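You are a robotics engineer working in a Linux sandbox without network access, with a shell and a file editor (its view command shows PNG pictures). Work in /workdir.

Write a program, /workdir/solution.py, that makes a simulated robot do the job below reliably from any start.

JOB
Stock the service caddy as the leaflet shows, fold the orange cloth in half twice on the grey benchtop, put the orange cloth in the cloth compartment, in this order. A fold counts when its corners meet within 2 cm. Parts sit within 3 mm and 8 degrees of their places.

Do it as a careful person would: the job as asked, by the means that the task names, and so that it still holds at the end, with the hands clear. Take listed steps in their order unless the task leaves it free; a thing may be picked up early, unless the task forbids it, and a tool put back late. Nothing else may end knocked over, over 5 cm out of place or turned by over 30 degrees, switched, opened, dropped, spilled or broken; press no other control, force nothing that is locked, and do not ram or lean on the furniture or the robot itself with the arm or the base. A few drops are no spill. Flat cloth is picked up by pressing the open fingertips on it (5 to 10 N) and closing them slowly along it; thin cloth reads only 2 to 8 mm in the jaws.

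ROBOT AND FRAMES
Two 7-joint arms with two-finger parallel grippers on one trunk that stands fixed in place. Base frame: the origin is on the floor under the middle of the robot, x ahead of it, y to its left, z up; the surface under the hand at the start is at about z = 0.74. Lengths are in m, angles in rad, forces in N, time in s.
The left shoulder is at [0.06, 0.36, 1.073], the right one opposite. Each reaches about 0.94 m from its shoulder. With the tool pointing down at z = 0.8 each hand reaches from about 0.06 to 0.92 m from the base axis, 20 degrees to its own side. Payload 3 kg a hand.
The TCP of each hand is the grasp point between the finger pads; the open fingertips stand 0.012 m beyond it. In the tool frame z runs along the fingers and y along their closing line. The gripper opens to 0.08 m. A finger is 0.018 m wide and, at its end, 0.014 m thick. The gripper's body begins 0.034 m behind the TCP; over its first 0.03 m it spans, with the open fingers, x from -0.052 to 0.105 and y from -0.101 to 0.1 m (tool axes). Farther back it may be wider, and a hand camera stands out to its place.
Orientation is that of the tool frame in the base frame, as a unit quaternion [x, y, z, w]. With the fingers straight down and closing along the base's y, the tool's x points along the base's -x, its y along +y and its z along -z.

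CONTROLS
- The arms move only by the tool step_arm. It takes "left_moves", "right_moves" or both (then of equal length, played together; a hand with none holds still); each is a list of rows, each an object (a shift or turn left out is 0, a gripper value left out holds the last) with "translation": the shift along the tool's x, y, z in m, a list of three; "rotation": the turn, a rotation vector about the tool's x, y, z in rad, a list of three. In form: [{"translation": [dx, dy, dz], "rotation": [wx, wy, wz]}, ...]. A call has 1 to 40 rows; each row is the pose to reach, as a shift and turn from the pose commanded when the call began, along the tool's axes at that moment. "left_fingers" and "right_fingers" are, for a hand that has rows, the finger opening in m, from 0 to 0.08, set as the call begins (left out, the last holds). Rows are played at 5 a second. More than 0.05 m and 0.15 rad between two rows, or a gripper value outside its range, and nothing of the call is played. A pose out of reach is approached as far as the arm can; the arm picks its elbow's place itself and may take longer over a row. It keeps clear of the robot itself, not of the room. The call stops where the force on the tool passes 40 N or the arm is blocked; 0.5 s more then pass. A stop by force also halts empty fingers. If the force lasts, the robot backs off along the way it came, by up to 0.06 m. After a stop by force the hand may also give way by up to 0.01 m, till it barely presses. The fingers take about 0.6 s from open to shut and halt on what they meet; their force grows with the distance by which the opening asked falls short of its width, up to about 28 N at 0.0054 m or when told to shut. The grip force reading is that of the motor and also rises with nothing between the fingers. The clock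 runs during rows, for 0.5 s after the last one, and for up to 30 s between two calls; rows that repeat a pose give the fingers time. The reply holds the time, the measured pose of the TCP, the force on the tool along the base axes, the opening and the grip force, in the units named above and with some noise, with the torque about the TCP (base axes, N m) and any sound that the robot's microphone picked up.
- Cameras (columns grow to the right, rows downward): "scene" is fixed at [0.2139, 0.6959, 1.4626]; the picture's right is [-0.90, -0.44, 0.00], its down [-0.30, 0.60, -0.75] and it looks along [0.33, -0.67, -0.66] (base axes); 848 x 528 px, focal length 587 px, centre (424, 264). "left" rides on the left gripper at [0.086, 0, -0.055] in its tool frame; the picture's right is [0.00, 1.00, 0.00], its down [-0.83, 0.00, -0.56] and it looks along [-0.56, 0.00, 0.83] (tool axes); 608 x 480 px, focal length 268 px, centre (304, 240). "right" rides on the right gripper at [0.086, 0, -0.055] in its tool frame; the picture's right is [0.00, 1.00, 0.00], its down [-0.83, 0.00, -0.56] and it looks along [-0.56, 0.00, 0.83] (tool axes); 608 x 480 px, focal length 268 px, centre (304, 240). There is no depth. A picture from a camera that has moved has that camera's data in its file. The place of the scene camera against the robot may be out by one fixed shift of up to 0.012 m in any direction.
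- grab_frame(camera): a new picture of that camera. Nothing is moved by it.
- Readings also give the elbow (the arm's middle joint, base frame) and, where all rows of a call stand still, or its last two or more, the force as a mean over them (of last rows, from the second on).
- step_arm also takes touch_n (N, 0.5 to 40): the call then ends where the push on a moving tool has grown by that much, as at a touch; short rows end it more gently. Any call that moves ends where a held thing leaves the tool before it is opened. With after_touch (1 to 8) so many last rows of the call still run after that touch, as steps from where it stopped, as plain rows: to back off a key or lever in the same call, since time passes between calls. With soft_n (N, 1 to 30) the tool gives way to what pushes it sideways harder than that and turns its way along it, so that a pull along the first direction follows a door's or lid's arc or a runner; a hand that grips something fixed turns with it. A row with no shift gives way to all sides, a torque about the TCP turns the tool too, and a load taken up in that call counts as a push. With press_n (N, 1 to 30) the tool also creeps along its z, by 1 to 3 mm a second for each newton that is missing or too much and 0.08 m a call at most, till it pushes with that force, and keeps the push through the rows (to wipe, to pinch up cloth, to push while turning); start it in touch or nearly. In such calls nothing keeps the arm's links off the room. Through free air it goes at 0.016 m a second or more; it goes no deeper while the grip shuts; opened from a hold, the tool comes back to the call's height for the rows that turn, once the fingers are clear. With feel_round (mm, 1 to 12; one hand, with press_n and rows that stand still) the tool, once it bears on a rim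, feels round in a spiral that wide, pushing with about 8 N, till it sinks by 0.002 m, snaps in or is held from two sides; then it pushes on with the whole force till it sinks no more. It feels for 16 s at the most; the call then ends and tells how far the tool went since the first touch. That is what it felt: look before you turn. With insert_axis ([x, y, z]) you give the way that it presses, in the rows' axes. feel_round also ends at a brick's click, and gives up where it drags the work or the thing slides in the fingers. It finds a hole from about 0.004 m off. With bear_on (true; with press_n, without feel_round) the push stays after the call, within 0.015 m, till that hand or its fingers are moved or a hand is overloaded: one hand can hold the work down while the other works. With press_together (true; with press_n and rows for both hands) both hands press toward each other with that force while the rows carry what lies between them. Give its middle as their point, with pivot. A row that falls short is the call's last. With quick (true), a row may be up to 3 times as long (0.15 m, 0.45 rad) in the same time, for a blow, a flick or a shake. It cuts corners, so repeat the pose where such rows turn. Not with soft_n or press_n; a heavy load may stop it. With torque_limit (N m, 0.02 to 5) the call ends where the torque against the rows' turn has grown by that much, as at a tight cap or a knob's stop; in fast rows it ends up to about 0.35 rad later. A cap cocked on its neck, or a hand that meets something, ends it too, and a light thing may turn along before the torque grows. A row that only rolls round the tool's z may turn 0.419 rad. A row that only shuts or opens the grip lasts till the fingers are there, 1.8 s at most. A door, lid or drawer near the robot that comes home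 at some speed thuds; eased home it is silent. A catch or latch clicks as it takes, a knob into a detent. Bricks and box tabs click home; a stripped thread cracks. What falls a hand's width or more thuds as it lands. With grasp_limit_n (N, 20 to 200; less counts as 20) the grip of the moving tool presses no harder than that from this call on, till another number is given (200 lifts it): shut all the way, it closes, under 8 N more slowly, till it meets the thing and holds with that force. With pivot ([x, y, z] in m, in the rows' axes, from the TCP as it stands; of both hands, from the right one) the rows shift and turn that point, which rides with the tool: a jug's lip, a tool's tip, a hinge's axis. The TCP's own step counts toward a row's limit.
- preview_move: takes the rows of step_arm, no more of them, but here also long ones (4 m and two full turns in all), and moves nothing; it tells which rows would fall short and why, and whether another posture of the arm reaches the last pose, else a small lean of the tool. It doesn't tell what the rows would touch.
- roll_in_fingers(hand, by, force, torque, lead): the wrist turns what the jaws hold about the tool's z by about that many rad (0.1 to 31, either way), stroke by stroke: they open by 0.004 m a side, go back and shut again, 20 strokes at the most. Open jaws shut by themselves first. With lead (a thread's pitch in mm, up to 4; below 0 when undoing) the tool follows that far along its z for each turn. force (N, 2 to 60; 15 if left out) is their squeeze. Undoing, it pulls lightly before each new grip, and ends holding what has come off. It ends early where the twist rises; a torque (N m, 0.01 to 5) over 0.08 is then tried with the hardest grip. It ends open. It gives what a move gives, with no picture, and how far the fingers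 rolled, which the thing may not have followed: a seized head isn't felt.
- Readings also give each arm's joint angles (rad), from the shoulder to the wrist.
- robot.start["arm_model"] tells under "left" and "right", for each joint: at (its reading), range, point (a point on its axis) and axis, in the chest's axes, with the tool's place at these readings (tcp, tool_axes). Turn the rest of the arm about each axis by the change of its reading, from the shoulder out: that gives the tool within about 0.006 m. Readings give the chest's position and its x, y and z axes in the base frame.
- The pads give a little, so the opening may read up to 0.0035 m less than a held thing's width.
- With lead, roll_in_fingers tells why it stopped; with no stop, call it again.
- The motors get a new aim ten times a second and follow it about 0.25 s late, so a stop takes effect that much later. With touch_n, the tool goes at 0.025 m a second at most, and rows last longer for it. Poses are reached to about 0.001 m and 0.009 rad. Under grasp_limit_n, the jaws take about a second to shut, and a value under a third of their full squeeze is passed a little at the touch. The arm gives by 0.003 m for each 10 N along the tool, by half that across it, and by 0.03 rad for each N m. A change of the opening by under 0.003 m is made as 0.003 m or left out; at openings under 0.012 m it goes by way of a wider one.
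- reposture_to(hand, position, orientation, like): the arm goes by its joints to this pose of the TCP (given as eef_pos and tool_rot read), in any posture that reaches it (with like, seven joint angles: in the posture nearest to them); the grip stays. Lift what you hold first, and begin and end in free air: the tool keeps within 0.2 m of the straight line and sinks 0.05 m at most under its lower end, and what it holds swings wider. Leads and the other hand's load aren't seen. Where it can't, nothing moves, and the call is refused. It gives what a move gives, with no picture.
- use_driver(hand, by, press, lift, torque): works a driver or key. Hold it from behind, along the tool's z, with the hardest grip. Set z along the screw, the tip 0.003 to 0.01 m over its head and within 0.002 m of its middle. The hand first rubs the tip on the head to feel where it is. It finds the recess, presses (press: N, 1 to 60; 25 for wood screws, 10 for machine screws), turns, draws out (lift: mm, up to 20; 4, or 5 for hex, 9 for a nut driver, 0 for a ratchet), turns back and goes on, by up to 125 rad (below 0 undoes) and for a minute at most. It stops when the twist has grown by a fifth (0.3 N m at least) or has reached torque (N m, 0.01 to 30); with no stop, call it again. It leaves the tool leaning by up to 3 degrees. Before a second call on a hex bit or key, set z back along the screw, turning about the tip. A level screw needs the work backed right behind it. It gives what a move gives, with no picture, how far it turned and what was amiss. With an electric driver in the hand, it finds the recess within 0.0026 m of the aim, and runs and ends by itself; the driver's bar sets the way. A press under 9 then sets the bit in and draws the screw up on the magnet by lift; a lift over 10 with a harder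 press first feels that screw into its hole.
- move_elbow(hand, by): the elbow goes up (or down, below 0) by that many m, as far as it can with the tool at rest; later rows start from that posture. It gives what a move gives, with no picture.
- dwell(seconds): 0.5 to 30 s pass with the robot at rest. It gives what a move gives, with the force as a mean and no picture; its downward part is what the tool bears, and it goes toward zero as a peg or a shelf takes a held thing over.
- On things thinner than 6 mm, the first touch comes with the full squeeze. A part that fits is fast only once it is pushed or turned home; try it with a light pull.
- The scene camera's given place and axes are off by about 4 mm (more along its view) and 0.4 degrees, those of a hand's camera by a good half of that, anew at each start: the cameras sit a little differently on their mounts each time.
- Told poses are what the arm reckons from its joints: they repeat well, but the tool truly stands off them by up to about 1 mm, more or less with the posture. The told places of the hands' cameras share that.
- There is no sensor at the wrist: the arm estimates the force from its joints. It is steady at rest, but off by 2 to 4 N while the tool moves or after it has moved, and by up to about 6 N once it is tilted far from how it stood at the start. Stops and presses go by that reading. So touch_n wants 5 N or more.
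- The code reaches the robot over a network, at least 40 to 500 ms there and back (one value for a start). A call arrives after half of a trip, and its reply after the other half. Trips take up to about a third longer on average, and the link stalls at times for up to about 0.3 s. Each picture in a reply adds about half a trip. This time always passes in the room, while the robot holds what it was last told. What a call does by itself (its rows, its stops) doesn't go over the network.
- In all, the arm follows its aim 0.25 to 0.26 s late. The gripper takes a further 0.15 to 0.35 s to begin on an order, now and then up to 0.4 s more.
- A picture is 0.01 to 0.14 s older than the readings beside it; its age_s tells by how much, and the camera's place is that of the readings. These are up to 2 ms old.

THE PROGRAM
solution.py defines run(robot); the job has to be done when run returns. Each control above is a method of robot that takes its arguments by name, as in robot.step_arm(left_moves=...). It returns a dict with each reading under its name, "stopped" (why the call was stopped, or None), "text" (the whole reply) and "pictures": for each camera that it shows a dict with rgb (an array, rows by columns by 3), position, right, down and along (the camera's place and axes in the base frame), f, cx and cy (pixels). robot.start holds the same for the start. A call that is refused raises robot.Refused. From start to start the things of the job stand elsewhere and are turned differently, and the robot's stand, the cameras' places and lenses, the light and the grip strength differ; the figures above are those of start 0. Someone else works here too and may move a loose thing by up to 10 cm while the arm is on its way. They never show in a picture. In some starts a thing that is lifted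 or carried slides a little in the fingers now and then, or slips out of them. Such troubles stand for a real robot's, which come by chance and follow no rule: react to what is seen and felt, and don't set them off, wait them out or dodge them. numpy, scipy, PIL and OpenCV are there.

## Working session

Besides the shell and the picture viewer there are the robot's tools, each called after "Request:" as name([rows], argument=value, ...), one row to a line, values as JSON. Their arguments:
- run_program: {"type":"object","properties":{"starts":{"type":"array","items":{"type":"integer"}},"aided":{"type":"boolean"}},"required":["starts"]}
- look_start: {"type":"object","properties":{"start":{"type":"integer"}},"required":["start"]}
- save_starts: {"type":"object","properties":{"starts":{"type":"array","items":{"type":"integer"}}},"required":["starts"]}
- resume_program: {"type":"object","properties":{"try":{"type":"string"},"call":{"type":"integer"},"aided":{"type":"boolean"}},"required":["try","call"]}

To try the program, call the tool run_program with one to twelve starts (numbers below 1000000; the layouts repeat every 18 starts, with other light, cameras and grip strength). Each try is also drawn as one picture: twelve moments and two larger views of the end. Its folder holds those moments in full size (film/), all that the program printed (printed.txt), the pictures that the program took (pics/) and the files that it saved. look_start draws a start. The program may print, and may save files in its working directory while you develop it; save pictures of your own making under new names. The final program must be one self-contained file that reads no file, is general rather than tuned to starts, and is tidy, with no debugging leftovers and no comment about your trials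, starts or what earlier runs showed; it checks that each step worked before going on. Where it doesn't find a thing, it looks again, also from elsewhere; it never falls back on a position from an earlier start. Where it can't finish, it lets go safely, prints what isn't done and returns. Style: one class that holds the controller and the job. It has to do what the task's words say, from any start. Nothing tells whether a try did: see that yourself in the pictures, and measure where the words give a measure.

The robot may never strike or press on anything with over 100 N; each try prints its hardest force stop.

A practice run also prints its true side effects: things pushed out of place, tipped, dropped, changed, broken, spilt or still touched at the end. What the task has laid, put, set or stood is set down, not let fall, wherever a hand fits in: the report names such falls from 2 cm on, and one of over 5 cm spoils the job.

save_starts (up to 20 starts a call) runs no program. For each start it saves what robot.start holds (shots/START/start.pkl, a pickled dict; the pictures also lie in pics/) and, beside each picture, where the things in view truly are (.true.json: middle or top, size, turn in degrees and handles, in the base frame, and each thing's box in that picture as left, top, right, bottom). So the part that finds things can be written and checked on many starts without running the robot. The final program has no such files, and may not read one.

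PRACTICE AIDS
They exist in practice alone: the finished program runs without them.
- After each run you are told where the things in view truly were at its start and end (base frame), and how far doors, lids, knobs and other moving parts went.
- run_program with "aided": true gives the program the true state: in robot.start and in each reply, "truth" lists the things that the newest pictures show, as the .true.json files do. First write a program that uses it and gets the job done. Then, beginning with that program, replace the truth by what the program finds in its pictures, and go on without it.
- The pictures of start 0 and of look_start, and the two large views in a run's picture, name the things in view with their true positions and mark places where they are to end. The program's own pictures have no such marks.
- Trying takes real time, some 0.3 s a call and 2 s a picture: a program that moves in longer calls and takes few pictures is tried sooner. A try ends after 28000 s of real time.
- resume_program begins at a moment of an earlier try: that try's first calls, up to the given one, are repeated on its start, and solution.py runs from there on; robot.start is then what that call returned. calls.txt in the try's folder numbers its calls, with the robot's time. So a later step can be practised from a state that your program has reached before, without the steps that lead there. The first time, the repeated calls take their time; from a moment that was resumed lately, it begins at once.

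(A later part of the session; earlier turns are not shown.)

```bash
cd /workdir; cat src/f_cloth.py
```

```text
    # ------------------------------------------------------------ handling the cloth

    def free_top(self):
        """The corners (near right, far left) of the benchtop between its edges, the leaflet and the caddy."""
        foot = carry(self.leaflet, lattice([0], [-LEAFLET_WIDTH / 2, LEAFLET_WIDTH / 2], [0]))[:, 0].mean()
        right = carry(self.caddy, rectangle(CADDY_SIZE))[:, 1].max()
        near, left, _ = carry(self.bench, [-BENCH_SIZE[0] / 2, BENCH_SIZE[1] / 2, 0])
        return np.array([near, right]), np.array([min(foot, near + 0.42), left])

    def over(self, spot, height=0.0):
        """The TCP's place when the fingertips are this high over a spot of the bench."""
        return np.r_[spot[:2], self.table + FINGERTIP + height]

    def aloof(self, poses):
        """Poses above these, from which the hands come to them and to which they withdraw."""
        aside = 0.08 * (len(poses) - 1)
        return kept_apart({hand: pose_at(self.over(pose[:2] + [0, SIDE[hand] * aside], 0.16), pose[3])
                           for hand, pose in poses.items()})

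    def passable(self, stops):
        """Whether the hands can go through these poses without coming near the room or each other."""
        for a, b in zip(stops, stops[1:]):
            count = max(steps_between(a[hand], b[hand], 0.03, 0.25) for hand in a)
            tracks = {hand: np.linspace(a[hand], b[hand], count + 1)[1:] for hand in a}
            if any(self.clearance(hand, track, PINCH, "cloth", True) < 0.005 for hand, track in tracks.items()):
                return False
            if len(a) > 1 and any(arms_gap(dict(zip(tracks, poses))) < 0.02 for poses in zip(*tracks.values())):
                return False
        return True

    def follow(self, stops, step=0.04, **options):
        """Take the hands through a list of poses by hand. True if they arrive."""
        return (self.move({hand: [stop[hand] for stop in stops] for hand in stops[0]}, step, **options)
                and all(self.near(hand, pose, 0.008) for hand, pose in stops[-1].items()))

    def outline(self, views, height=0.002):
        """The outline of the orange patch that the views show at a height over the bench; None if there is none."""
        parts = [carry(self.places[thing.name], thing.points) for thing in PARTS if thing.name in self.stocked]
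        views = [without(view, parts) for view in views]
        low, high = self.free_top()
        axes = [np.arange(a, b, 0.001) for a, b in zip(low - [0.02, 0.24], high + [0.1, 0.02])]
        spots = lattice(*axes, [self.table + height])
        shown = np.fmin.reduce([sample(likeness(view, "orange"), pixels(view, spots)) for view in views])
        self.views = views
        return traced(shown.reshape(len(axes[0]), -1) > 0.5, spots[0, :2], 0.001)

    def see_cloth(self):
        """The outline of the cloth as both hands see it from above."""
        low, high = self.free_top()
        goals = {hand: viewing(np.r_[(low + high) / 2 + [0, SIDE[hand] * 0.16], self.table], 0.36, 0, -0.25) for hand in HANDS}
        risen = {hand: shifted(self.pose(hand), UP * max(0, self.table + 0.17 - self.pose(hand)[2])) for hand in HANDS}
        self.follow([risen, goals], grips={hand: PINCH for hand in HANDS})
        return self.outline([self.look(hand) for hand in HANDS])

    def pinch_options(self, hand, spot, yaw):
        """The ways to pinch at a spot that the room allows, the best first: upright and with this yaw."""
        reach, found = spot - SHOULDER[hand][:2], []
        for turn, pitch in itertools.product(np.arange(-8, 8) * math.pi / 8, (0, 0.2, 0.4, 0.55, -0.2, -0.35)):
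            pose = tool_pose(hand, tool_place(pose_at(self.over(spot), yaw + turn, pitch)))
            twist = SIDE[hand] * (pose[3] - 0.6 * heading(reach)) + 0.4
            tips = carry(tool_place(pose), np.vstack(fingers(PINCH, np.zeros((1, 3)))))
            if (abs(twist) < 1.9 and self.edge_distance(tips).min() > 0
                    and self.clearance(hand, [pose, shifted(pose, UP * 0.03)], PINCH, "cloth") > 0.008):
                cost = abs(wrap(turn, 0, math.pi)) + 2 * abs(pitch) + 0.3 * abs(twist) + 3 * np.linalg.norm(reach)
                found.append(Bag(hand=hand, pose=pose, cost=cost, balls=hand_balls(hand, pose)))
        return sorted(found, key=lambda option: option.cost)

    def pinch_poses(self, holds):
        """The best poses, by hand, to pinch the cloth at one or two spots; None if there are none."""
        choices = []
        for hands in itertools.permutations(HANDS, len(holds)):
            if sum(SIDE[hand] * spot[1] for hand, (spot, _) in zip(hands, holds)) > -0.04 or len(holds) == 1:
                choices += itertools.product(*[self.pinch_options(hand, *hold) for hand, hold in zip(hands, holds)])
        choices = (choice for choice in sorted(choices, key=lambda options: sum(option.cost for option in options))
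                   if len(choice) == 1 or gap_between(choice[0].balls, choice[1].balls) > ELBOW_ROOM)
        for choice in itertools.islice(choices, 8):
            poses = {option.hand: option.pose for option in choice}
            if self.passable([{hand: self.pose(hand) for hand in poses}, self.aloof(poses), lifted(poses, 0.03)]):
                return poses
        return None

    def pinch(self, poses, opening=PINCH):
        """Pinch the cloth up with these hands. If one of them misses it, all let go."""
        for hand in set(HANDS) - set(poses):
            self.park(hand)
        taken = self.follow([self.aloof(poses), lifted(poses, 0.03)], grips={hand: opening for hand in poses})
        for hand, pose in poses.items():
            taken = taken and (self.gather(hand, pose, opening) or self.gather(hand, pose, min(opening + 0.014, 0.08)))
        if not taken:
            self.release(list(poses))
        return taken

    def gather(self, hand, pose, opening):
        """Press the open fingertips on the cloth and close them along it. True if they hold it."""
        if abs(self.opening(hand) - opening) > 0.005:
            self.move({hand: [shifted(pose, UP * 0.03)]}, 0.015)
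            self.grip({hand: opening}, 4)
        self.move({hand: [shifted(pose, UP * 0.003)]}, 0.005, touch_n=10)
        press = TUNE.press if opening > PINCH else 7
        self.grip({hand: opening}, 3, press_n=press)
        self.grip({hand: 0}, 2, press_n=press)
        if self.reading["stopped"]:
            self.grip({hand: 0})
        return 0.001 < self.opening(hand) < 0.015

    def release(self, hands, opening=PINCH):
        self.grip({hand: opening for hand in hands}, 4)
        poses = {hand: self.pose(hand) for hand in hands}
        self.follow([lifted(poses, 0.02), lifted(poses, 0.05), self.aloof(poses)])

    def lead(self, stops, step=0.025):
        """Take the held cloth through these poses. If that fails, it is put down over the bench."""
        hands = list(stops[0])
        if self.follow(stops, step) and all(self.opening(hand) > 0.0005 for hand in hands):
            return True
        low, high = self.free_top()
        poses = {hand: self.pose(hand) for hand in hands}
        middle = np.mean([pose[:2] for hand, pose in poses.items() if self.opening(hand) > 0.0005] or [low], axis=0)
        shift = np.clip(middle, low + 0.13, high - 0.13) - middle
        spots = {hand: np.clip(pose[:2] + shift, low + 0.03, high - 0.09) for hand, pose in poses.items()}
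        self.follow([kept_apart({hand: pose_at(self.over(spots[hand], max(0.04, share * (pose[2] - self.table))), pose[3])
                                 for hand, pose in poses.items()}) for share in (1, 0.5, 0)], 0.025)
        self.release(hands)
        return False

    def hang(self, hands, bulk, spot, length, yaw=None):
        """Peel the held cloth off the bench from over its bulk, till it hangs free over the spot."""
        start = {hand: self.pose(hand) for hand in hands}
        middle = np.mean([pose[:2] for pose in start.values()], axis=0)
        turn = wrap(math.pi / 2 - heading(start["left"] - start["right"])) if len(hands) > 1 else 0.0
        bulk = np.clip(bulk, *[corner + inset for corner, inset in zip(self.free_top(), (0.1, -0.1))])
        course = np.array([np.r_[middle, 0.02, 0], np.r_[(middle + bulk) / 2, 0.3 * length, 0.2],
                           np.r_[(middle + 3 * bulk) / 4, 0.6 * length, 0.5],
                           np.r_[(bulk + spot) / 2, 0.9 * length, 0.8], np.r_[spot, length, 1]])
        stops = [lifted(start, 0.02)]
        for x, y, height, share in subdivided(course, 3):
            poses = {}
            for hand, pose in start.items():
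                goal = SIDE[hand] * np.clip(SIDE[hand] * (pose[3] + turn), -2.0, 0.9) if yaw is None else yaw
                offset = carry(place((x, y, 0), share * turn), np.r_[(pose[:2] - middle) * (1 - 0.03 * share), 0])
                poses[hand] = pose_at(self.over(offset, height), pose[3] + share * (goal - pose[3]),
                                      *pose[4:] * max(0, 1 - 3 * share))
            stops.append(kept_apart(poses))
        return self.lead(stops + stops[-1:] * 6)

    def trail(self, hands, way, course):
        """Take the hands, as they stand to each other, this way through a course of (distance, height)."""
        start = {hand: self.pose(hand) for hand in hands}
        return self.lead([kept_apart({hand: pose_at(self.over(pose[:2] + distance * np.array(way), height), pose[3])
                                      for hand, pose in start.items()}) for distance, height in course], 0.02)

    def draw_out(self, hand, bulk):
        """Hang the cloth from one point and lay it along the bench: its lowest corner trails."""
        low, high = self.free_top()
        if (self.hang([hand], bulk, np.array([(low[0] + high[0]) / 2, low[1] + 0.04]), 0.395, -SIDE[hand] * 0.6) and
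                self.trail([hand], (0, 1), ((0.055, 0.36), (0.13, 0.32), (0.3, 0.17), (0.45, 0.03), (0.49, 0.006)))):
            self.release([hand])

    def spread(self, plan, bulk):
        """Hang the cloth from two points of a hem and lay it down toward the robot.

        If it hangs from its far corners and comes to lie square, it is folded instead. True if so.
        """
        low, high = self.free_top()
        far = cross(self.pose("left")[:2] - self.pose("right")[:2], bulk - self.pose("right")[:2]) > 0
        spot = np.array([min(high[0] - 0.05, low[0] + 0.36), np.clip(0, low[1] + 0.25, high[1] - 0.2)])
        more = 0.0 if plan.whole else 0.02
        if not (self.hang(HANDS, bulk, spot, 0.29 + more) and self.trail(HANDS, (-1, 0), np.add(HALF_LAY, (0, more)))):
            return False
        corners = self.trailing_corners(HANDS, (-1, 0), CLOTH_SIDE) if plan.whole and far else None
        if corners is not None:
            return self.fold_back({"left": HEM_INSET / CLOTH_SIDE, "right": 1 - HEM_INSET / CLOTH_SIDE}, corners, 0.005, PINCH)
        rest = min(0.11 + more, self.pose("left")[0] - low[0] - 0.025)
        if self.trail(HANDS, (-1, 0), ((0.55 * rest, 0.08), (0.9 * rest, 0.03), (rest, 0.006))):
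            self.release(HANDS)
        return False

    def trailing_corners(self, hands, way, width):
        """The two corners of the edge that trails behind the hands; None unless it lies square."""
        middle = np.mean([self.pose(hand)[:2] for hand in hands], axis=0) - 0.175 * np.array(way)
        rings = [self.outline([self.look(hand)]) for hand in hands]
        found = []
        for ring, side in ((rings[0], -1), (rings[-1], 1)):
            expected = middle + side * width / 2 * square_to(way)
            found += [corner.tip for corner in ([] if ring is None else corners_of(ring))
                      if np.linalg.norm(corner.tip - expected) < 0.04 and abs(corner.angle - math.pi / 2) < 0.4][:1]
        self.log("trailing", found)
        return np.array(found) if len(found) == 2 and abs(math.dist(*found) - width) < 0.016 else None

    def fold_back(self, shares, corners, height, opening):
        """Carry the held edge back onto the trailing one; each hand holds it at a share of its length."""
        way = -square_to(unit(corners[1] - corners[0]))
        turn = wrap(heading(way), 0, math.pi / 2)
        stops = [kept_apart({hand: pose_at(self.over(corners[0] + share * (corners[1] - corners[0]) + (distance + (opening - PINCH) / 2) * way,
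                                                     height + rise), self.pose(hand)[3] + turn)
                             for hand, share in shares.items()}) for distance, rise in FOLD_ARC]
        if not self.lead(stops, 0.02):
            return False
        self.release(list(shares), opening)
        return True

    def take_cloth(self, plans):
        """Pinch the cloth as the best plan that the room allows has it. Returns that plan, or None."""
        for plan in sorted(plans, key=lambda plan: -plan.merit - 0.1 * self.chance.normal()):
            poses = self.pinch_poses(plan.holds)
            if poses is not None:
                plan.hands = list(poses)
                self.log("PLAN", plan)
                return plan if self.pinch(poses) else None
        return None

    def shift_cloth(self):
        """Lift the cloth off whatever it may hide, and heap it up on the freest spot of the bench."""
        ring = self.see_cloth()
        plan = None if ring is None else self.take_cloth(tips_of(ring))
        if plan is None:
            return False
        (hand,), bulk, (low, high) = plan.hands, ring.mean(0), self.free_top()
        spots = block(np.r_[low + 0.13, self.table + 0.02], np.r_[high - [0.1, 0.13], self.table + 0.02], 0.01)
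        spot = spots[np.argmax(np.minimum(self.room(spots), np.linalg.norm(spots[:, :2] - bulk, axis=1) - 0.09))]
        if self.hang([hand], bulk, bulk, 0.395, -SIDE[hand] * 0.6):
            if self.trail([hand], spot[:2] - self.pose(hand)[:2], ((0, 0.45), (1, 0.45), (1, 0.25), (1, 0.05))):
                self.release([hand])
        self.mishap, self.refuted = True, []
        return True

    def fold_once(self, ring):
        """Work the cloth open by one step. True if that step could end with folding it in half."""
        plan = self.take_cloth(hems_of(ring) + tips_of(ring))
        if plan is not None and len(plan.hands) == 1:
            self.draw_out(plan.hands[0], ring.mean(0))
        return plan is not None and len(plan.hands) > 1 and self.spread(plan, ring.mean(0))

    def fold_again(self, corners):
        """Turn the oblong's right end over onto its left one. True if it was let go there."""
        hand, (far_left, near_left, near_right, far_right) = "right", corners
        end, target = (near_right + far_right) / 2, (near_left + far_left) / 2
        way = unit(target - end)
        start = pose_at(self.over(end + (TUNE.op / 2 - TUNE.margin) * way), heading(far_right - near_right), 0, TUNE.roll)

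        def arc(edge):
            goal = pose_at(self.over(edge - TUNE.short * way, TUNE.h), heading(far_left - near_left), 0, -TUNE.tilt)
            return [{hand: shifted(start + share * (goal - start), UP * TUNE.rise * math.sqrt(share * (1 - share)))}
                    for share in (1 - np.cos(np.linspace(0, math.pi, 17)[1:])) / 2]

        if not (self.pinch({hand: start}, TUNE.op) and self.lead(arc(target)[:11], 0.02)):
            return False
        ring = self.outline([self.look(hand)])
        ahead = [] if ring is None else (ring - target)[np.abs(cross(ring - target, way)) < 0.04] @ way
        ahead = [distance for distance in ahead if abs(distance + 0.012) < 0.025]
        self.log("#ahead", np.median(ahead) if ahead else None, len(ahead))
        stops = arc(target + way * (np.median(ahead) if len(ahead) > 10 else -0.012))
        if not self.lead(stops[11:] + stops[-1:], 0.02):
            return False
        self.grip({hand: 0.07}, 4)
        self.follow([{hand: backed(stops[-1][hand], 0.03)}, {hand: shifted(backed(stops[-1][hand], 0.05), UP * 0.08)}], 0.02)
        return True

    def stow(self, corners):
        """Carry the square to its compartment by the corner where all layers end. True if it was let go there."""
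        hand, middle = "right", corners.mean(0)
        outward = unit(corners[0] - middle)
        spot = corners[0] - TUNE.inset * outward
        if not self.pinch({hand: at_ease(hand, pose_at(self.over(spot), heading(outward)))}, 0.08):
            return False
        yaw = heading(self.caddy[:2, 0]) + 0.75 * math.pi
        way = np.array([math.cos(yaw), math.sin(yaw)])
        goal = carry(self.caddy, np.r_[COMPARTMENT_MIDDLE, 0])[:2] + math.dist(spot, middle) * way
        rise = [pose_at(self.over(spot + share * (middle - spot), height), heading(outward))
                for share, height in ((0, 0.02), (0.3, 0.06), (0.7, 0.13), (1, 0.22), (1, 0.22))]
        descent = [pose_at(self.over(goal - before * way, height), yaw) for before, height in TUNE.lay]
        if not self.lead([{hand: at_ease(hand, pose)} for pose in rise + descent[:3]]):
            return False
        self.spy.pic(hand)
        if not self.lead([{hand: at_ease(hand, pose)} for pose in descent[3:]], 0.015):
            return False
        self.release([hand], 0.05)
        return True

    def stowed(self):
        """Whether a look from above shows the cloth as a square inside its compartment."""
        middle = carry(self.caddy, np.r_[COMPARTMENT_MIDDLE, 0])
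        view = self.view_from("right", [at_ease("right", viewing(middle, distance, 0, -0.45)) for distance in (0.26, 0.3, 0.35)])
        ring = None if view is None else self.outline([view], 0.01)
        if ring is None or oblong_of(ring, CLOTH_SIDE / 2, CLOTH_SIDE / 2, 0.025) is None:
            return False
        local = carry(np.linalg.inv(self.caddy), np.c_[ring, np.full(len(ring), self.table)])
        return np.abs(local[:, :2] - COMPARTMENT_MIDDLE).max() < COMPARTMENT_SIZE / 2 + 0.002

    def pack_cloth(self):
        """Fold the cloth twice and stow it. Where a step has not come out right, the folding begins anew."""
        folds = 0
        for _ in range(60):
            ring = self.see_cloth()
            if ring is None:
                continue
            corners = oblong_of(ring, CLOTH_SIDE / 2, CLOTH_SIDE / folds, TUNE.tol) if folds else None
            if corners is None:
                folds = int(self.fold_once(ring))
            elif folds == 1:
                folds += self.fold_again(corners)
            elif self.stow(corners):
                folds = 0
                if self.stowed():
                    return
        raise RuntimeError("the cloth could not be folded and stowed")
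```

```bash
cd /workdir; cat dev/x4.py dev/full.py dev/cl.py dev/harness.py dev/cs.py solution.py
```

```text
from x3 import *
from full import pairs, rel as rel2
def to_edge(job,over=.025):
    for k in range(4):
        ring=job.see_cloth(); plan=job.take_cloth(hems_of(ring)); bulk=ring.mean(0)
        low,high=job.free_top()
        spot=np.array([min(high[0]-.05,low[0]+.36),high[1]+over-CLOTH_SIDE/2])
        job.hang(HANDS,bulk,spot,.29); job.trail(HANDS,(-1,0),HALF_LAY); fpic(job,'left'); job.log('# half',OC(job).tolist())
        corners=job.trailing_corners(HANDS,(-1,0),CLOTH_SIDE)
        if corners is not None:
            job.fold_back({"left": HEM_INSET / CLOTH_SIDE, "right": 1 - HEM_INSET / CLOTH_SIDE}, corners, 0.005, PINCH)
            ring=job.see_cloth(); job.log('#F1',pairs(job),OC(job).tolist(),oblong_of(ring,.1415,.283,.02)); return
        spot[1]=0; job.hang(HANDS,job.pose('left')[:2]+[.05,-.12],spot,.29); job.trail(HANDS,(-1,0),HALF_LAY); job.trail(HANDS,(-1,0),((.04,.08),(.06,.03),(.07,.006))); job.release(HANDS)
def rpic(job,tag='s'):
    v=job.robot.grab_frame(camera='right')['pictures']['right']['rgb']; cv2.imwrite(f'cloth/s{job.spy.n:04d}.jpg',cv2.resize(v[::-1,::-1,::-1][120:330,170:430],None,fx=2,fy=2,interpolation=cv2.INTER_CUBIC))
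def clamp_flip(job,edge=.2925,h=.025,short=.01,tilt=.4,rise=.11,gap=.003,op=.06,dip=0.0):
    hand='left'; ring=job.see_cloth(); fl,nl,nr,fr=oblong_of(ring,.1415,.283,.03)
    end,target=(fl+nl)/2,(fr+nr)/2; way=unit(target-end); yaw=heading(fl-nl)
    tip=np.r_[end[0],edge+gap,job.table+.002]; leaf=end[1]-tip[1]
    def at(p,yaw,roll): return backed(pose_at(p,yaw,0,roll),FINGERTIP)
    start=at(tip,yaw,-math.pi/2+dip)
    job.follow([{'right':pose_at((.43,-.33,.92),math.pi/2,.4)}])
    ok=job.follow([{hand:pose_at(start[:3]+[0,.1,.22],yaw,0,-.8)},{hand:shifted(start,[0,.06,.03])},{hand:shifted(start,[0,.04,0])}],grips={hand:op})
    ok=ok and job.follow([{hand:start}]*2,.01); fpic(job,hand); job.log('# at',ok,leaf,job.pose(hand),job.reading['left_joint angles'],job.reading['left_elbow'])
    job.grip({hand:0}); job.log('# w',job.opening(hand),OC(job).tolist()); fpic(job,hand)
    goal=np.r_[target-(leaf+short)*way,job.table+h]; y2=heading(fr-nr)
    stops=[]
    for a in np.linspace(0,math.pi,19)[1:]:
        k=(1-math.cos(a))/2
        stops.append({hand:at(tip+k*(goal-tip)+UP*(rise-h/2)*math.sin(a),yaw+k*(y2-yaw),min(-math.pi/2+dip+a,tilt+.5*math.sin(a)))})
    for part in (stops[:6],stops[6:11],stops[11:15],stops[15:]+stops[-1:]):
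        ok=job.follow(part,.02); rpic(job); job.log('#',ok,OC(job).tolist())
    job.grip({hand:.05},4); rpic(job); g=stops[-1][hand]
    job.follow([{hand:backed(g,.03)},{hand:shifted(backed(g,.05),UP*.08)}],.02); rpic(job)
    ring=job.see_cloth(); job.log('# END',rel2(job),OC(job).tolist(),oblong_of(ring,.14,.14,.04))
def clamp_flip2(job,edge=.2925,share=.45,course=(),gap=.003,op=.06,relop=.05):
    """course: (distance of the fingertips before the target edge less the leaf, height, roll)"""
    hand='left'; ring=job.see_cloth(); fl,nl,nr,fr=oblong_of(ring,.1415,.283,.03)
    end,target=fl+share*(nl-fl),fr+share*(nr-fr); way=unit(target-end); yaw=heading(fl-nl); y2=heading(fr-nr)
    tip=np.r_[end[0],edge+gap,job.table+.002]; leaf=end[1]-tip[1]; span=math.dist(end,target)-2*leaf
    def at(p,yaw,roll): return backed(pose_at(p,yaw,0,roll),FINGERTIP)
    start=at(tip,yaw,-math.pi/2)
    job.follow([{'right':pose_at((.43,-.27,.92),math.pi/2,.2)}])
    ok=job.follow([{hand:pose_at(start[:3]+[0,.1,.22],yaw,0,-.8)},{hand:shifted(start,[0,.06,.03])},{hand:shifted(start,[0,.04,0])}],grips={hand:op})
    ok=ok and job.follow([{hand:start}]*2,.01)
    job.grip({hand:0})
    pts=[(span-span/2*(1-math.cos(a)),.45*span*math.sin(a),-math.pi/2+a) for a in np.linspace(0,1.3,8)[1:]]+list(course)
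    stops=[{hand:at(np.r_[target-(leaf+d)*way,job.table+h],y2+(yaw-y2)*d/span,r)} for d,h,r in pts]
    for part in (stops[:8],stops[8:9],stops[9:]+stops[-1:]):
        ok=job.follow(part,.02); rpic(job); job.log('#',ok,OC(job)[:2].tolist())
    job.grip({hand:relop},4); g=stops[-1][hand]
    job.follow([{hand:backed(g,.03)},{hand:shifted(backed(g,.05),UP*.08)}],.02); rpic(job)
    ring=job.see_cloth(); job.log('# END',rel2(job),OC(job).tolist())
def stow2(job,op=.07,inset=.024,press=5,final=.75*math.pi,lay=None,relop=.05,hover=None):
    hand='right'; ring=job.see_cloth(); c=oblong_of(ring,.1415,.1415,.03); middle=c.mean(0); outward=unit(c[3]-middle)
    job.log('# before',rel2(job),c[3],OC(job).mean(0))
    spot=c[3]-inset*outward; pose=at_ease(hand,pose_at(job.over(spot),heading(outward))); job.park('left')
    job.follow([job.aloof({hand:pose}),{hand:shifted(pose,UP*.03)}],grips={hand:op})
    job.move({hand:[shifted(pose,UP*.002)]},.005,touch_n=10); job.grip({hand:op},3,press_n=press); fpic(job,hand); z=job.pose(hand)[2]
    if hover is None: job.grip({hand:0},2,press_n=press)
    else:
        job.move({hand:[shifted(job.pose(hand),UP*hover)]*2}); job.grip({hand:0},5,grasp_limit_n=20)
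    job.log('# w',job.opening(hand),z,job.pose(hand)[2],job.reading['stopped'],rel2(job)); fpic(job,hand)
    if job.reading['stopped']: job.grip({hand:0})
    way=np.array([math.cos(final),math.sin(final)])
    goal=carry(job.caddy,np.r_[COMPARTMENT_MIDDLE,0])[:2]+math.dist(spot,middle)*way
    rise=[pose_at(job.over(spot+k*(middle-spot),h),heading(outward)) for k,h in ((0,.02),(.3,.06),(.7,.13),(1,.22),(1,.22))]
    descent=[pose_at(job.over(goal-b*way,h),final) for b,h in lay or TUNE.lay]
    job.follow([{hand:at_ease(hand,p)} for p in rise],.025); fpic(job,hand); job.log('# hung',rel2(job))
    job.follow([{hand:at_ease(hand,p)} for p in descent[:3]],.025); fpic(job,hand)
    job.follow([{hand:at_ease(hand,p)} for p in descent[3:]],.015); fpic(job,hand); job.log('# down',rel2(job))
    job.release([hand],relop); r=job.stowed(); fpic(job,hand); T=job.spy.truth['orange cloth']
    job.log('# END',r,rel2(job),OC(job).tolist(),(carry(np.linalg.inv(job.caddy),np.array(T['corners']))[:,:2]-COMPARTMENT_MIDDLE).round(3).tolist(),T['top_z'])
def stow3(job,op=.04,inner=.03,press=6,roll=0.,share=.5,lay=((.135,.17,0),(.135,.17,0),(.13,.135,0),(.09,.1,.1),(.045,.06,.2),(.015,.025,.3),(.012,.012,.3)),relop=.04,dw=.006):
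    hand='right'; ring=job.see_cloth(); c=oblong_of(ring,.1415,.1415,.03); middle=c.mean(0)
    job.log('# before',rel2(job)); way=square_to(unit(c[1]-c[0])); edge=c[0]+share*(c[1]-c[0]); edge=ring[np.argmin(np.linalg.norm(ring-edge,axis=1))]
    yaw=heading(c[0]-c[1]); pose=pose_at(job.over(edge+(inner-op/2)*way),yaw,0,-roll); job.park('left')
    job.follow([job.aloof({hand:pose}),{hand:shifted(pose,UP*.03)}],grips={hand:op})
    job.move({hand:[shifted(pose,UP*.004)]},.005,touch_n=10); job.grip({hand:op},3,press_n=press); fpic(job,hand); z=job.pose(hand)[2]
    for w in list(np.arange(op-dw,.0115,-dw))+[0]:
        p=pose.copy(); p[:3]=np.r_[edge+(inner-max(w,.006)/2)*way,job.pose(hand)[2]]
        job.move({hand:[p,p]},grips={hand:w},press_n=press)
    job.grip({hand:0},3)
    job.log('# w',job.opening(hand),z,job.pose(hand)[2],job.reading['stopped'],rel2(job)); fpic(job,hand)
    spot=job.pose(hand)[:2]
    goal=carry(job.caddy,np.r_[COMPARTMENT_MIDDLE,0])[:2]+[.07-share*.14,.045]
    rise=[pose_at(job.over(spot+k*way,h),yaw) for k,h in ((0,.015),(.02,.05),(.06,.1),(.09,.14),(.09,.19),(.09,.19))]
    descent=[pose_at(job.over(goal-[0,b],h),0,0,-r) for b,h,r in lay]
    job.follow([{hand:at_ease(hand,p)} for p in rise],.02); fpic(job,hand); job.log('# hung',rel2(job))
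    job.follow([{hand:at_ease(hand,p)} for p in descent[:2]],.025); fpic(job,hand)
    job.follow([{hand:at_ease(hand,p)} for p in descent[2:]],.015); fpic(job,hand); job.log('# down',rel2(job))
    job.release([hand],relop); r=job.stowed(); fpic(job,hand); T=job.spy.truth['orange cloth']
    job.log('# END',r,rel2(job),(carry(np.linalg.inv(job.caddy),np.array(T['corners']))[:,:2]-COMPARTMENT_MIDDLE).round(3).tolist(),T['top_z'])
def stow4(job,op=.04,inner=.03,press=6,share=.4,lay=(),relop=.03,dw=.007,top=.16):
    hand='right'; ring=job.see_cloth(); c=oblong_of(ring,.1415,.1415,.03); middle=c.mean(0)
    job.log('# before',rel2(job)); way=square_to(unit(c[1]-c[0])); edge=c[0]+share*(c[1]-c[0]); edge=ring[np.argmin(np.linalg.norm(ring-edge,axis=1))]
    yaw=heading(c[0]-c[1]); pose=pose_at(job.over(edge+(inner-op/2)*way),yaw); job.park('left')
    job.follow([job.aloof({hand:pose}),{hand:shifted(pose,UP*.03)}],grips={hand:op})
    job.move({hand:[shifted(pose,UP*.004)]},.005,touch_n=10); job.grip({hand:op},3,press_n=press); z=job.pose(hand)[2]
    for w in list(np.arange(op-dw,.0115,-dw))+[0]:
        p=pose.copy(); p[:3]=np.r_[edge+(inner-max(w,.008)/2)*way,job.pose(hand)[2]]
        job.move({hand:[p,p]},grips={hand:w},press_n=press)
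    job.log('# w',job.opening(hand),z,job.pose(hand)[2],job.reading['stopped'],rel2(job))
    spot=job.pose(hand)[:2]
    goal=carry(job.caddy,np.r_[COMPARTMENT_MIDDLE,0])[:2]+[.07-share*.14,0]
    rise=[pose_at(job.over(spot+k*way,h),yaw) for k,h in ((0,.015),(.02,.05),(.06,.1),(.09,.135),(.1,top),(.1,top))]
    descent=[pose_at(job.over(goal+[0,b],h),0,0,r) for b,h,r in lay]
    job.follow([{hand:at_ease(hand,p)} for p in rise],.02); job.log('# hung',rel2(job),(OC(job)-job.pose(hand)[:3]).round(3).tolist())
    for part in (descent[:2],descent[2:4],descent[4:]):
        job.follow([{hand:at_ease(hand,p)} for p in part],.02); fpic(job,hand); job.log('#',rel2(job))
    job.release([hand],relop); r=job.stowed(); fpic(job,hand); T=job.spy.truth['orange cloth']
    job.log('# END',r,rel2(job),(carry(np.linalg.inv(job.caddy),np.array(T['corners']))[:,:2]-COMPARTMENT_MIDDLE).round(3).tolist(),T['top_z'])
def ear_test(job):
    def oc(tag): fpic(job,'left'); job.log('#',tag,OC(job).tolist())
    oc('half'); job.robot.dwell(seconds=6); oc('6s')
    job.trail(HANDS,(-1,0),((.02,.08),(.03,.03),(.035,.006))); job.release(HANDS); job.see_cloth(); job.log('# laid',OC(job).tolist())
    c=OC(job)[1]; hand='left'
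    job.follow([{hand:viewing(c,.15,-math.pi/2,0)}]); oc('view')
    p=pose_at(job.over(c[:2]+[-.035,-.025]),0)
    job.follow([{hand:shifted(p,UP*.05)},{hand:shifted(p,UP*.006)},{hand:shifted(p,[.06,0,.005])},{hand:shifted(p,[.06,0,.06])}],.01,grips={hand:0})
    job.follow([{hand:viewing(c,.15,-math.pi/2,0)}]); oc('stroked')

def ear_test2(job):
    hand='left'; job.see_cloth(); c=OC(job)[1]; u=unit(np.array([1,.8]))
    def oc(tag): job.follow([{hand:viewing(c,.15,-math.pi/2,0)}]); fpic(job,'left'); job.log('#',tag,OC(job).tolist())
    for h,d in ((.009,.008),(.005,.02)):
        p=pose_at(job.over(c[:2]-.03*u),-.9+0*heading(u))
        job.follow([{hand:shifted(p,UP*.05)},{hand:shifted(p,UP*h)},{hand:shifted(p,np.r_[(.016+d)*u,h])},{hand:shifted(p,np.r_[(.016+d)*u,.06])}],.01,grips={hand:0})
        oc('stroked %g'%h)

def ear_test3(job):
    hand='left'; job.see_cloth(); c=OC(job)[1]; u=unit(np.array([1,.8]))
    def oc(tag): job.follow([{hand:viewing(c,.15,-math.pi/2,0)}]); fpic(job,'left'); job.log('#',tag,OC(job).tolist())
    for n in (3,25):
        p=pose_at(job.over(c[:2]-.03*u),-.9)
        job.follow([{hand:shifted(p,UP*.05)},{hand:shifted(p,UP*.005)},{hand:shifted(p,np.r_[.027*u,.005])}],.01,grips={hand:0})
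        job.grip({hand:0},n,press_n=7); fpic(job,hand); job.log('# pressed',job.pose(hand),OC(job)[1])
        job.follow([{hand:shifted(job.pose(hand),UP*.05)}],.01)
        oc('after %g'%n)
    job.robot.dwell(seconds=15); oc('15s')
from cl import *
def OC(job): return np.array(job.spy.truth['orange cloth']['own_corners'])
def rel(job):
    o=OC(job); o=o[np.argsort(o[:,2])]; return str(((o-o[0])[1:]*1000).round().astype(int).tolist()).replace(' ','')+' d%.0f/%.0f'%(1e3*cdist(o[:,:2],o[:,:2]).max(),1e3*cdist(o,o).max())
def pairs(job):
    o=OC(job); best=min((((0,1),(2,3)),((0,3),(1,2))),key=lambda ps:sum(math.dist(o[a],o[b]) for a,b in ps))
    ps=sorted(best,key=lambda p:-o[p[0],1]); out=[]
    for p in ps:
        a,b=sorted(p,key=lambda i:o[i,2]); out.append(((o[b]-o[a])*1000).round().astype(int).tolist())
    return str(out).replace(' ','')
def instrument(job):
    def pic(hand,tag='s'):
        v=job.robot.grab_frame(camera=hand)['pictures'][hand]['rgb']; cv2.imwrite(f'cloth/{tag}{job.spy.n:04d}.jpg',v[::-1,::-1,::-1])
        T=job.spy.truth.get('orange cloth'); T and job.log('pic',job.pose(hand),T['corners'],T['own_corners'])
    job.spy.pic=pic; last={'m':None}; see=job.see_cloth
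    def wrap_(name):
        m=getattr(job,name)
        def g(*a,**k):
            r=m(*a,**k); last['m']=(name,r)
            if name=='stowed' and 'orange cloth' in job.spy.truth:
                T=job.spy.truth['orange cloth']; c=carry(np.linalg.inv(job.caddy),np.array(T['corners']))[:,:2]-COMPARTMENT_MIDDLE
                job.log('#STOWED',r,rel(job),'out %.0f'%(1e3*(np.abs(c).max()-.095))); job.log('corners',c.round(3).tolist()); pic('right','e')
            return r
        setattr(job,name,g)
    for n in ('fold_once','fold_again','stow','stowed'): wrap_(n)
    def see2(*a,**k):
        ring=see(*a,**k)
        if last['m'] and last['m'][1] and job.T and ring is not None:
            n=last['m'][0]
            if n=='fold_once': job.log('#F1',pairs(job),oblong_of(ring,.1415,.283,TUNE.tol) is not None); os.rename(f'cloth/{job.spy.n:04d}.png',f'cloth/a{job.spy.n:04d}.png')
            if n=='fold_again': job.log('#F2',rel(job),oblong_of(ring,.1415,.1415,TUNE.tol) is not None); os.rename(f'cloth/{job.spy.n:04d}.png',f'cloth/b{job.spy.n:04d}.png'); pic('left','f')
        last['m']=None
        return ring
    job.see_cloth=see2
def start_no(): return int(re.findall(r'start(\d+)',os.getcwd())[0])
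def full(robot,cap,repeat=False,**tune):
    vars(TUNE).update(tune)
    job=make(robot,quiet=('lead','pinch_poses','take_cloth')); watch(job); instrument(job); job.spy.cap=cap
    def go():
        job.survey(); job.scan()
        for t in PARTS: job.stock(t)
        job.log('STOCKED',tune)
        job.pack_cloth()
        while repeat: job.pack_cloth()
    guard(job,go)
"""cloth dev helpers"""
import sys,glob,os,re; sys.path.insert(0,'/workdir/dev')
from draw import *
def restore(robot, run, quiet=()):
    s=re.findall(r'start(\d+)',os.getcwd())[0]
    job=make(robot,quiet=tuple(quiet)+('free_top','over','reaching','edge_distance','cloth_distance'))
    _,old,_=load(sorted(glob.glob(f'/workdir/runs/{run}_start{s}/views/*.pkl'))[-1])
    for k in 'mount grey table bench caddy leaflet places stocked'.split(): setattr(job,k,getattr(old,k))
    watch(job); return job
def ortho(job,views,T=None,ring=None,label=''):
    low,high=job.free_top(); pit=.0016
    xs=np.arange(low[0]+.44,low[0]-.06,-pit); ys=np.arange(high[1]+.03,low[1]-.05,-pit)[:420]
    sp=lattice(xs,ys,[job.table+.002]).reshape(len(xs),len(ys),3)
    a=np.array([sample(v.rgb,pixels(v,sp)) for v in views])
    k=0 if T is None or T['centre'][1]>(low[1]+high[1])/2 or len(a)==1 else 1
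    im=np.where(np.isnan(a[k]),a[(k+1)%len(a)],a[k]); im=np.clip(np.nan_to_num(im)*150,0,255).astype(np.uint8)[:,:,::-1].copy()
    px=lambda p:(int(round((ys[0]-p[1])/pit)),int(round((xs[0]-p[0])/pit)))
    if ring is not None:
        for p in ring[::3]: cv2.circle(im,px(p),0,(255,0,0),-1)
        for c in corners_of(ring): cv2.putText(im,'%d'%np.degrees(c.angle),px(c.tip-.012*c.inward+[0,.012]),0,.35,(0,0,160),1)
    if T:
        for i,p in enumerate(T['own_corners']): cv2.circle(im,px(p),3,[(0,255,0),(255,255,0),(255,0,255),(255,255,255)][i],-1 if p[2]<.7425 else 1)
        label+=' open %.2f'%T['lies_open']
    cv2.putText(im,label,(3,12),0,.4,(0,255,255),1)
    return cv2.resize(im,(400,300),interpolation=cv2.INTER_AREA)
def watch(job):
    see=job.see_cloth; os.makedirs('cloth',exist_ok=True)
    def g(*a,**k):
        ring=see(*a,**k); T=job.spy.truth.get('orange cloth'); job.T=T
        cv2.imwrite(f'cloth/{job.spy.n:04d}.png',ortho(job,job.views,T,ring,os.path.basename(os.getcwd())+f' {job.spy.n}'))
        pickle.dump((ring,T),open(f'cloth/{job.spy.n:04d}.pkl','wb'))
        if T: job.log('TRUE',T['own_corners'],T['lies_open'],T['top_z'])
        return ring
    job.see_cloth=g
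if __name__=='__main__':
    rows=[[cv2.imread(p) for p in sorted(glob.glob(r+'/cloth/*.png'))] for g in sys.argv[3:] for r in sorted(glob.glob('/workdir/runs/'+g))]
    n=int(sys.argv[1]); sc=float(sys.argv[2]); out=[]
    for r in rows:
        out+=r+[np.zeros((300,400,3),np.uint8)]*(-len(r)%n)
    grid([cv2.resize(i,None,fx=sc,fy=sc,interpolation=cv2.INTER_AREA) for i in out],n,'/tmp/a.png')
"""dev harness: logs calls, truth comparisons, and saves views"""
import sys, time, pickle, traceback, os, functools
import numpy as np
import job as J
from job import *
np.set_printoptions(precision=4, suppress=True, linewidth=200)
class Spy:
    def __init__(s, robot, log): s.r = robot; s.start = robot.start; s.Refused = robot.Refused; s.truth = {}; s.log = log; s.n = 0; s.t = 0; s.cap = 1e9; s.take(robot.start)
    def take(s, r):
        for t in r.get('truth') or []: s.truth[t['name']] = t
        s.t = r.get('t', s.t)
    def __getattr__(s, name):
        def f(**kw):
            if s.t > s.cap: raise TimeoutError('cap')
            r = getattr(s.r, name)(**kw); s.take(r); s.n += 1
            if name == 'step_arm':
                hs = [h for h in HANDS if h + '_moves' in kw]
                extra = {k: (round(v, 4) if isinstance(v, float) else v) for k, v in kw.items() if 'moves' not in k}
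                s.log(f"  . {len(kw[hs[0] + '_moves'])}r", *[f"{h[0]}{r[h + '_eef_pos']} w{r[h + '_grip_width']} F{r[h + '_force']}" for h in hs], extra or '', ('STOP ' + r['stopped'].split('): ')[-1].replace('the force on the tool ', '')[:44]) if r['stopped'] else '', [f'{k[:30]}:{str(v)[:90]}' for k, v in r.items() if 'sound' in k or 'heard' in k or 'short' in k or 'out of reach' in k] or '')
            return r
        return f
def short(v):
    if isinstance(v, np.ndarray):
        if v.shape == (4, 4): return f"[{v[:3, 3]} yaw {np.degrees(heading(v[:2, 0])):.1f} tilt {np.degrees(np.arccos(np.clip(v[2, 2], -1, 1))):.1f}]"
        return str(v.round(4).tolist()) if v.size <= 16 else f'arr{v.shape}'
    if isinstance(v, Bag):
        if hasattr(v, 'name'): return v.name.split()[0]
        if hasattr(v, 'rgb'): return 'view'
        return '{' + ' '.join(f'{k}={short(x)}' for k, x in vars(v).items()) + '}'
    if isinstance(v, (tuple, list)): return '(' + ', '.join(short(x) for x in v[:8]) + ')'
    if isinstance(v, dict): return '{' + ', '.join(f'{k}:{short(x)}' for k, x in v.items()) + '}'
    if isinstance(v, (float, np.floating)): return f'{v:.4f}'
    return 'fn' if callable(v) else str(v)
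QUIET = set('tool pose opening rows move grip near room clearance parking park look in_sight standing bench_spots hover grasps still_held setting socket run cloth_spots colour_fit guesses locate travel let_go routes doubt note hold_point onward_grasps view_from approach free_top over upward edge_distance cloth_distance on_support pinch_options aloof passable follow outline gather'.split())
def make(robot, quiet=()):
    f = open('log.txt', 'w'); t0 = time.time()
    def log(*a): print(f'{spy.n:4d} {spy.t:6.1f}', *[short(x) if isinstance(x, Bag) else x for x in a], file=f, flush=True)
    spy = Spy(robot, log); job = J.CaddyJob(spy); job.log = log; job.spy = spy
    def wrapm(name):
        m = getattr(job, name)
        def g(*a, **k):
            if name in ('stock', 'pick', 'insert', 'set_aside', 'scan'): log('>>', name, *[short(x) for x in a])
            c = time.process_time(); r = m(*a, **k); c = time.process_time() - c
            x = ''
            th = a[0] if a and isinstance(a[0], Bag) and hasattr(a[0], 'name') else None
            if name == 'measure_held' and job.held[a[0]]:
                h = job.held[a[0]]; M = job.tool(a[0]) @ h.matrix; T = spy.truth.get(h.thing.name)
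                x = f"inhand {h.matrix[:3, 3]} lean {h.matrix[0, 2]:.3f}" + (f" ERR {1000 * (carry(M, UP * h.thing.height / 2) - T['centre']).round(4)} ttilt {T['tilt']}" if T else '')
            if name in ('measure', 'inspect') and th.name in job.places:
                m_ = job.places[th.name]; T = spy.truth.get(th.name); x = short(m_) + (f" axis {m_[:3, 2].round(2)}" if lies(m_) else '')
                if T: x += f" ERR {1000 * (carry(m_, UP * th.height / 2) - T['centre']).round(4)} " + (f"ttilt {T['tilt']}" if lies(m_) or T['tilt'] > 3 else '' if th.round else f"{wrap(np.degrees(heading(m_[:2, 0])) + 90 - T['yaw'], 0, 180):.1f}")
            if name == 'seated' and th.name in spy.truth:
                T = spy.truth[th.name]; x = f"TRUE off {1000 * (T['centre'] - carry(job.socket(th, job.caddy), UP * th.height / 2)).round(4)} yaw {T['yaw']} tilt {T['tilt']}"
            if name == 'calibrate': x = f"{1000 * job.mount[a[0]][:3, 3]} {1000 * Rotation.from_matrix(job.mount[a[0]][:3, :3]).as_rotvec()} caddy {short(job.caddy)}"
            if name == 'scan': x = {n.split()[0]: (('L' if lies(m_) else '') + str(round(1000 * np.linalg.norm(carry(m_, UP * .027)[:2] - spy.truth[n]['centre'][:2]))) if n in spy.truth else ('L' if lies(m_) else '') + str(m_[:2, 3].round(3))) for n, m_ in job.places.items() if n not in job.stocked}
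            if name in ('pinch','hang','trail','release','fold_back','stow','trailing_corners') and 'orange cloth' in spy.truth: x = 'OC ' + str(spy.truth['orange cloth']['own_corners'])
            log(name, *[short(v) for v in a if not (isinstance(v, Bag) and hasattr(v, 'rgb'))], '->', short(r), x, f'cpu {c:.1f}' if c > 1 else '')
            return r
        setattr(job, name, g)
    for name, v in vars(J.CaddyJob).items():
        if callable(v) and not name.startswith('_') and name not in QUIET and name not in quiet: wrapm(name)
    for fn in ('refine',):
        orig = getattr(J, fn)
        def g(*a, orig=orig, **k):
            r = orig(*a, **k); os.environ.get('V') and log('    refine', short(r)); return r
        setattr(J, fn, g)
    look = job.look
    def lk(hand):
        v = look(hand)
        os.makedirs('views', exist_ok=True)
        st = {k: x for k, x in vars(job).items() if not callable(x) and k not in ("robot", "spy", "views")}
        st['reading'] = {k: x for k, x in job.reading.items() if k not in ('pictures', 'text')}
        pickle.dump((Bag(**{**vars(v), 'rgb': v.rgb.astype(np.float16)}), st, dict(spy.truth)), open(f'views/{spy.n:04d}.pkl', 'wb'))
        return v
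    job.look = lk
    return job
def guard(job, fn):
    t = time.time()
    try: fn(); print('OK', round(time.time() - t))
    except Exception as e:
        job.log(traceback.format_exc()); print('EXC', repr(e)[:200])
def load(path):
    v, st, truth = pickle.load(open(path, 'rb')); v.rgb = v.rgb.astype(np.float32); v.maps = {}
    job = J.CaddyJob(Bag(start=None)); vars(job).update(st)
    for h in job.held.values():
        if h is not None: h.thing = next(p for p in PARTS if p.name == h.thing.name)
    return v, job, truth
"""cs.py glob: one line per run of the cloth rounds"""
import sys,glob,re
for run in sorted(sum([glob.glob('/workdir/runs/'+g) for g in sys.argv[1:]],[])):
    ev=[];on=False
    for l in open(run+'/log.txt'):
        w=l.split()
        if 'STOCKED' in l: on=True; ev.append('t'+w[1][:-2])
        if 'Error' in l and 'cap' not in l and 'raise' not in l: ev.append(l.strip()[:80])
        if not on or len(w)<3: continue
        if w[2]=='TRUE': ev.append(f'|{w[0]}:{w[-2][1:] if w[-2][0]=="0" else w[-2]}')
        elif w[2]=='PLAN': ev.append(('W' if 'whole=True' in l else 'H' if 'whole=False' in l else 'T'))
        elif "press_n" in l and "fingers': 0.0}" in l:
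            x=1e4*float(re.search(r' w(\S+)',l).group(1))
            if x<10 or x>26 or 'STOP' in l: ev.append('w%.0f'%x+('!' if 'STOP' in l else ''))
        elif 'held thing left' in l: ev.append('SLIP')
        elif 'out of reach' in l: ev.append('SHORT')
        elif 'STOP' in l and 'changed by' not in l: ev.append('STOP')
        elif w[2] in('pinch','hang','trail','fold_back','stow','fold_again') and '-> False' in l: ev.append('no'+w[2])
        elif w[2]=='trailing_corners' and '-> None' in l: ev.append('notc')
        elif w[2]=='#ahead': ev.append('a'+(w[3] if w[3]=='None' else '%.0f'%(1e3*float(w[3]))))
        elif w[2].startswith('#'): ev.append(' '.join(w[2:]))
    print(run.split('_')[-1][5:]+':',' '.join(ev))
import sys
sys.path.insert(0, '/workdir/dev')
from x4 import *
def run(robot):
    job=restore(robot,'015')
    guard(job,lambda:ear_test3(job))
```

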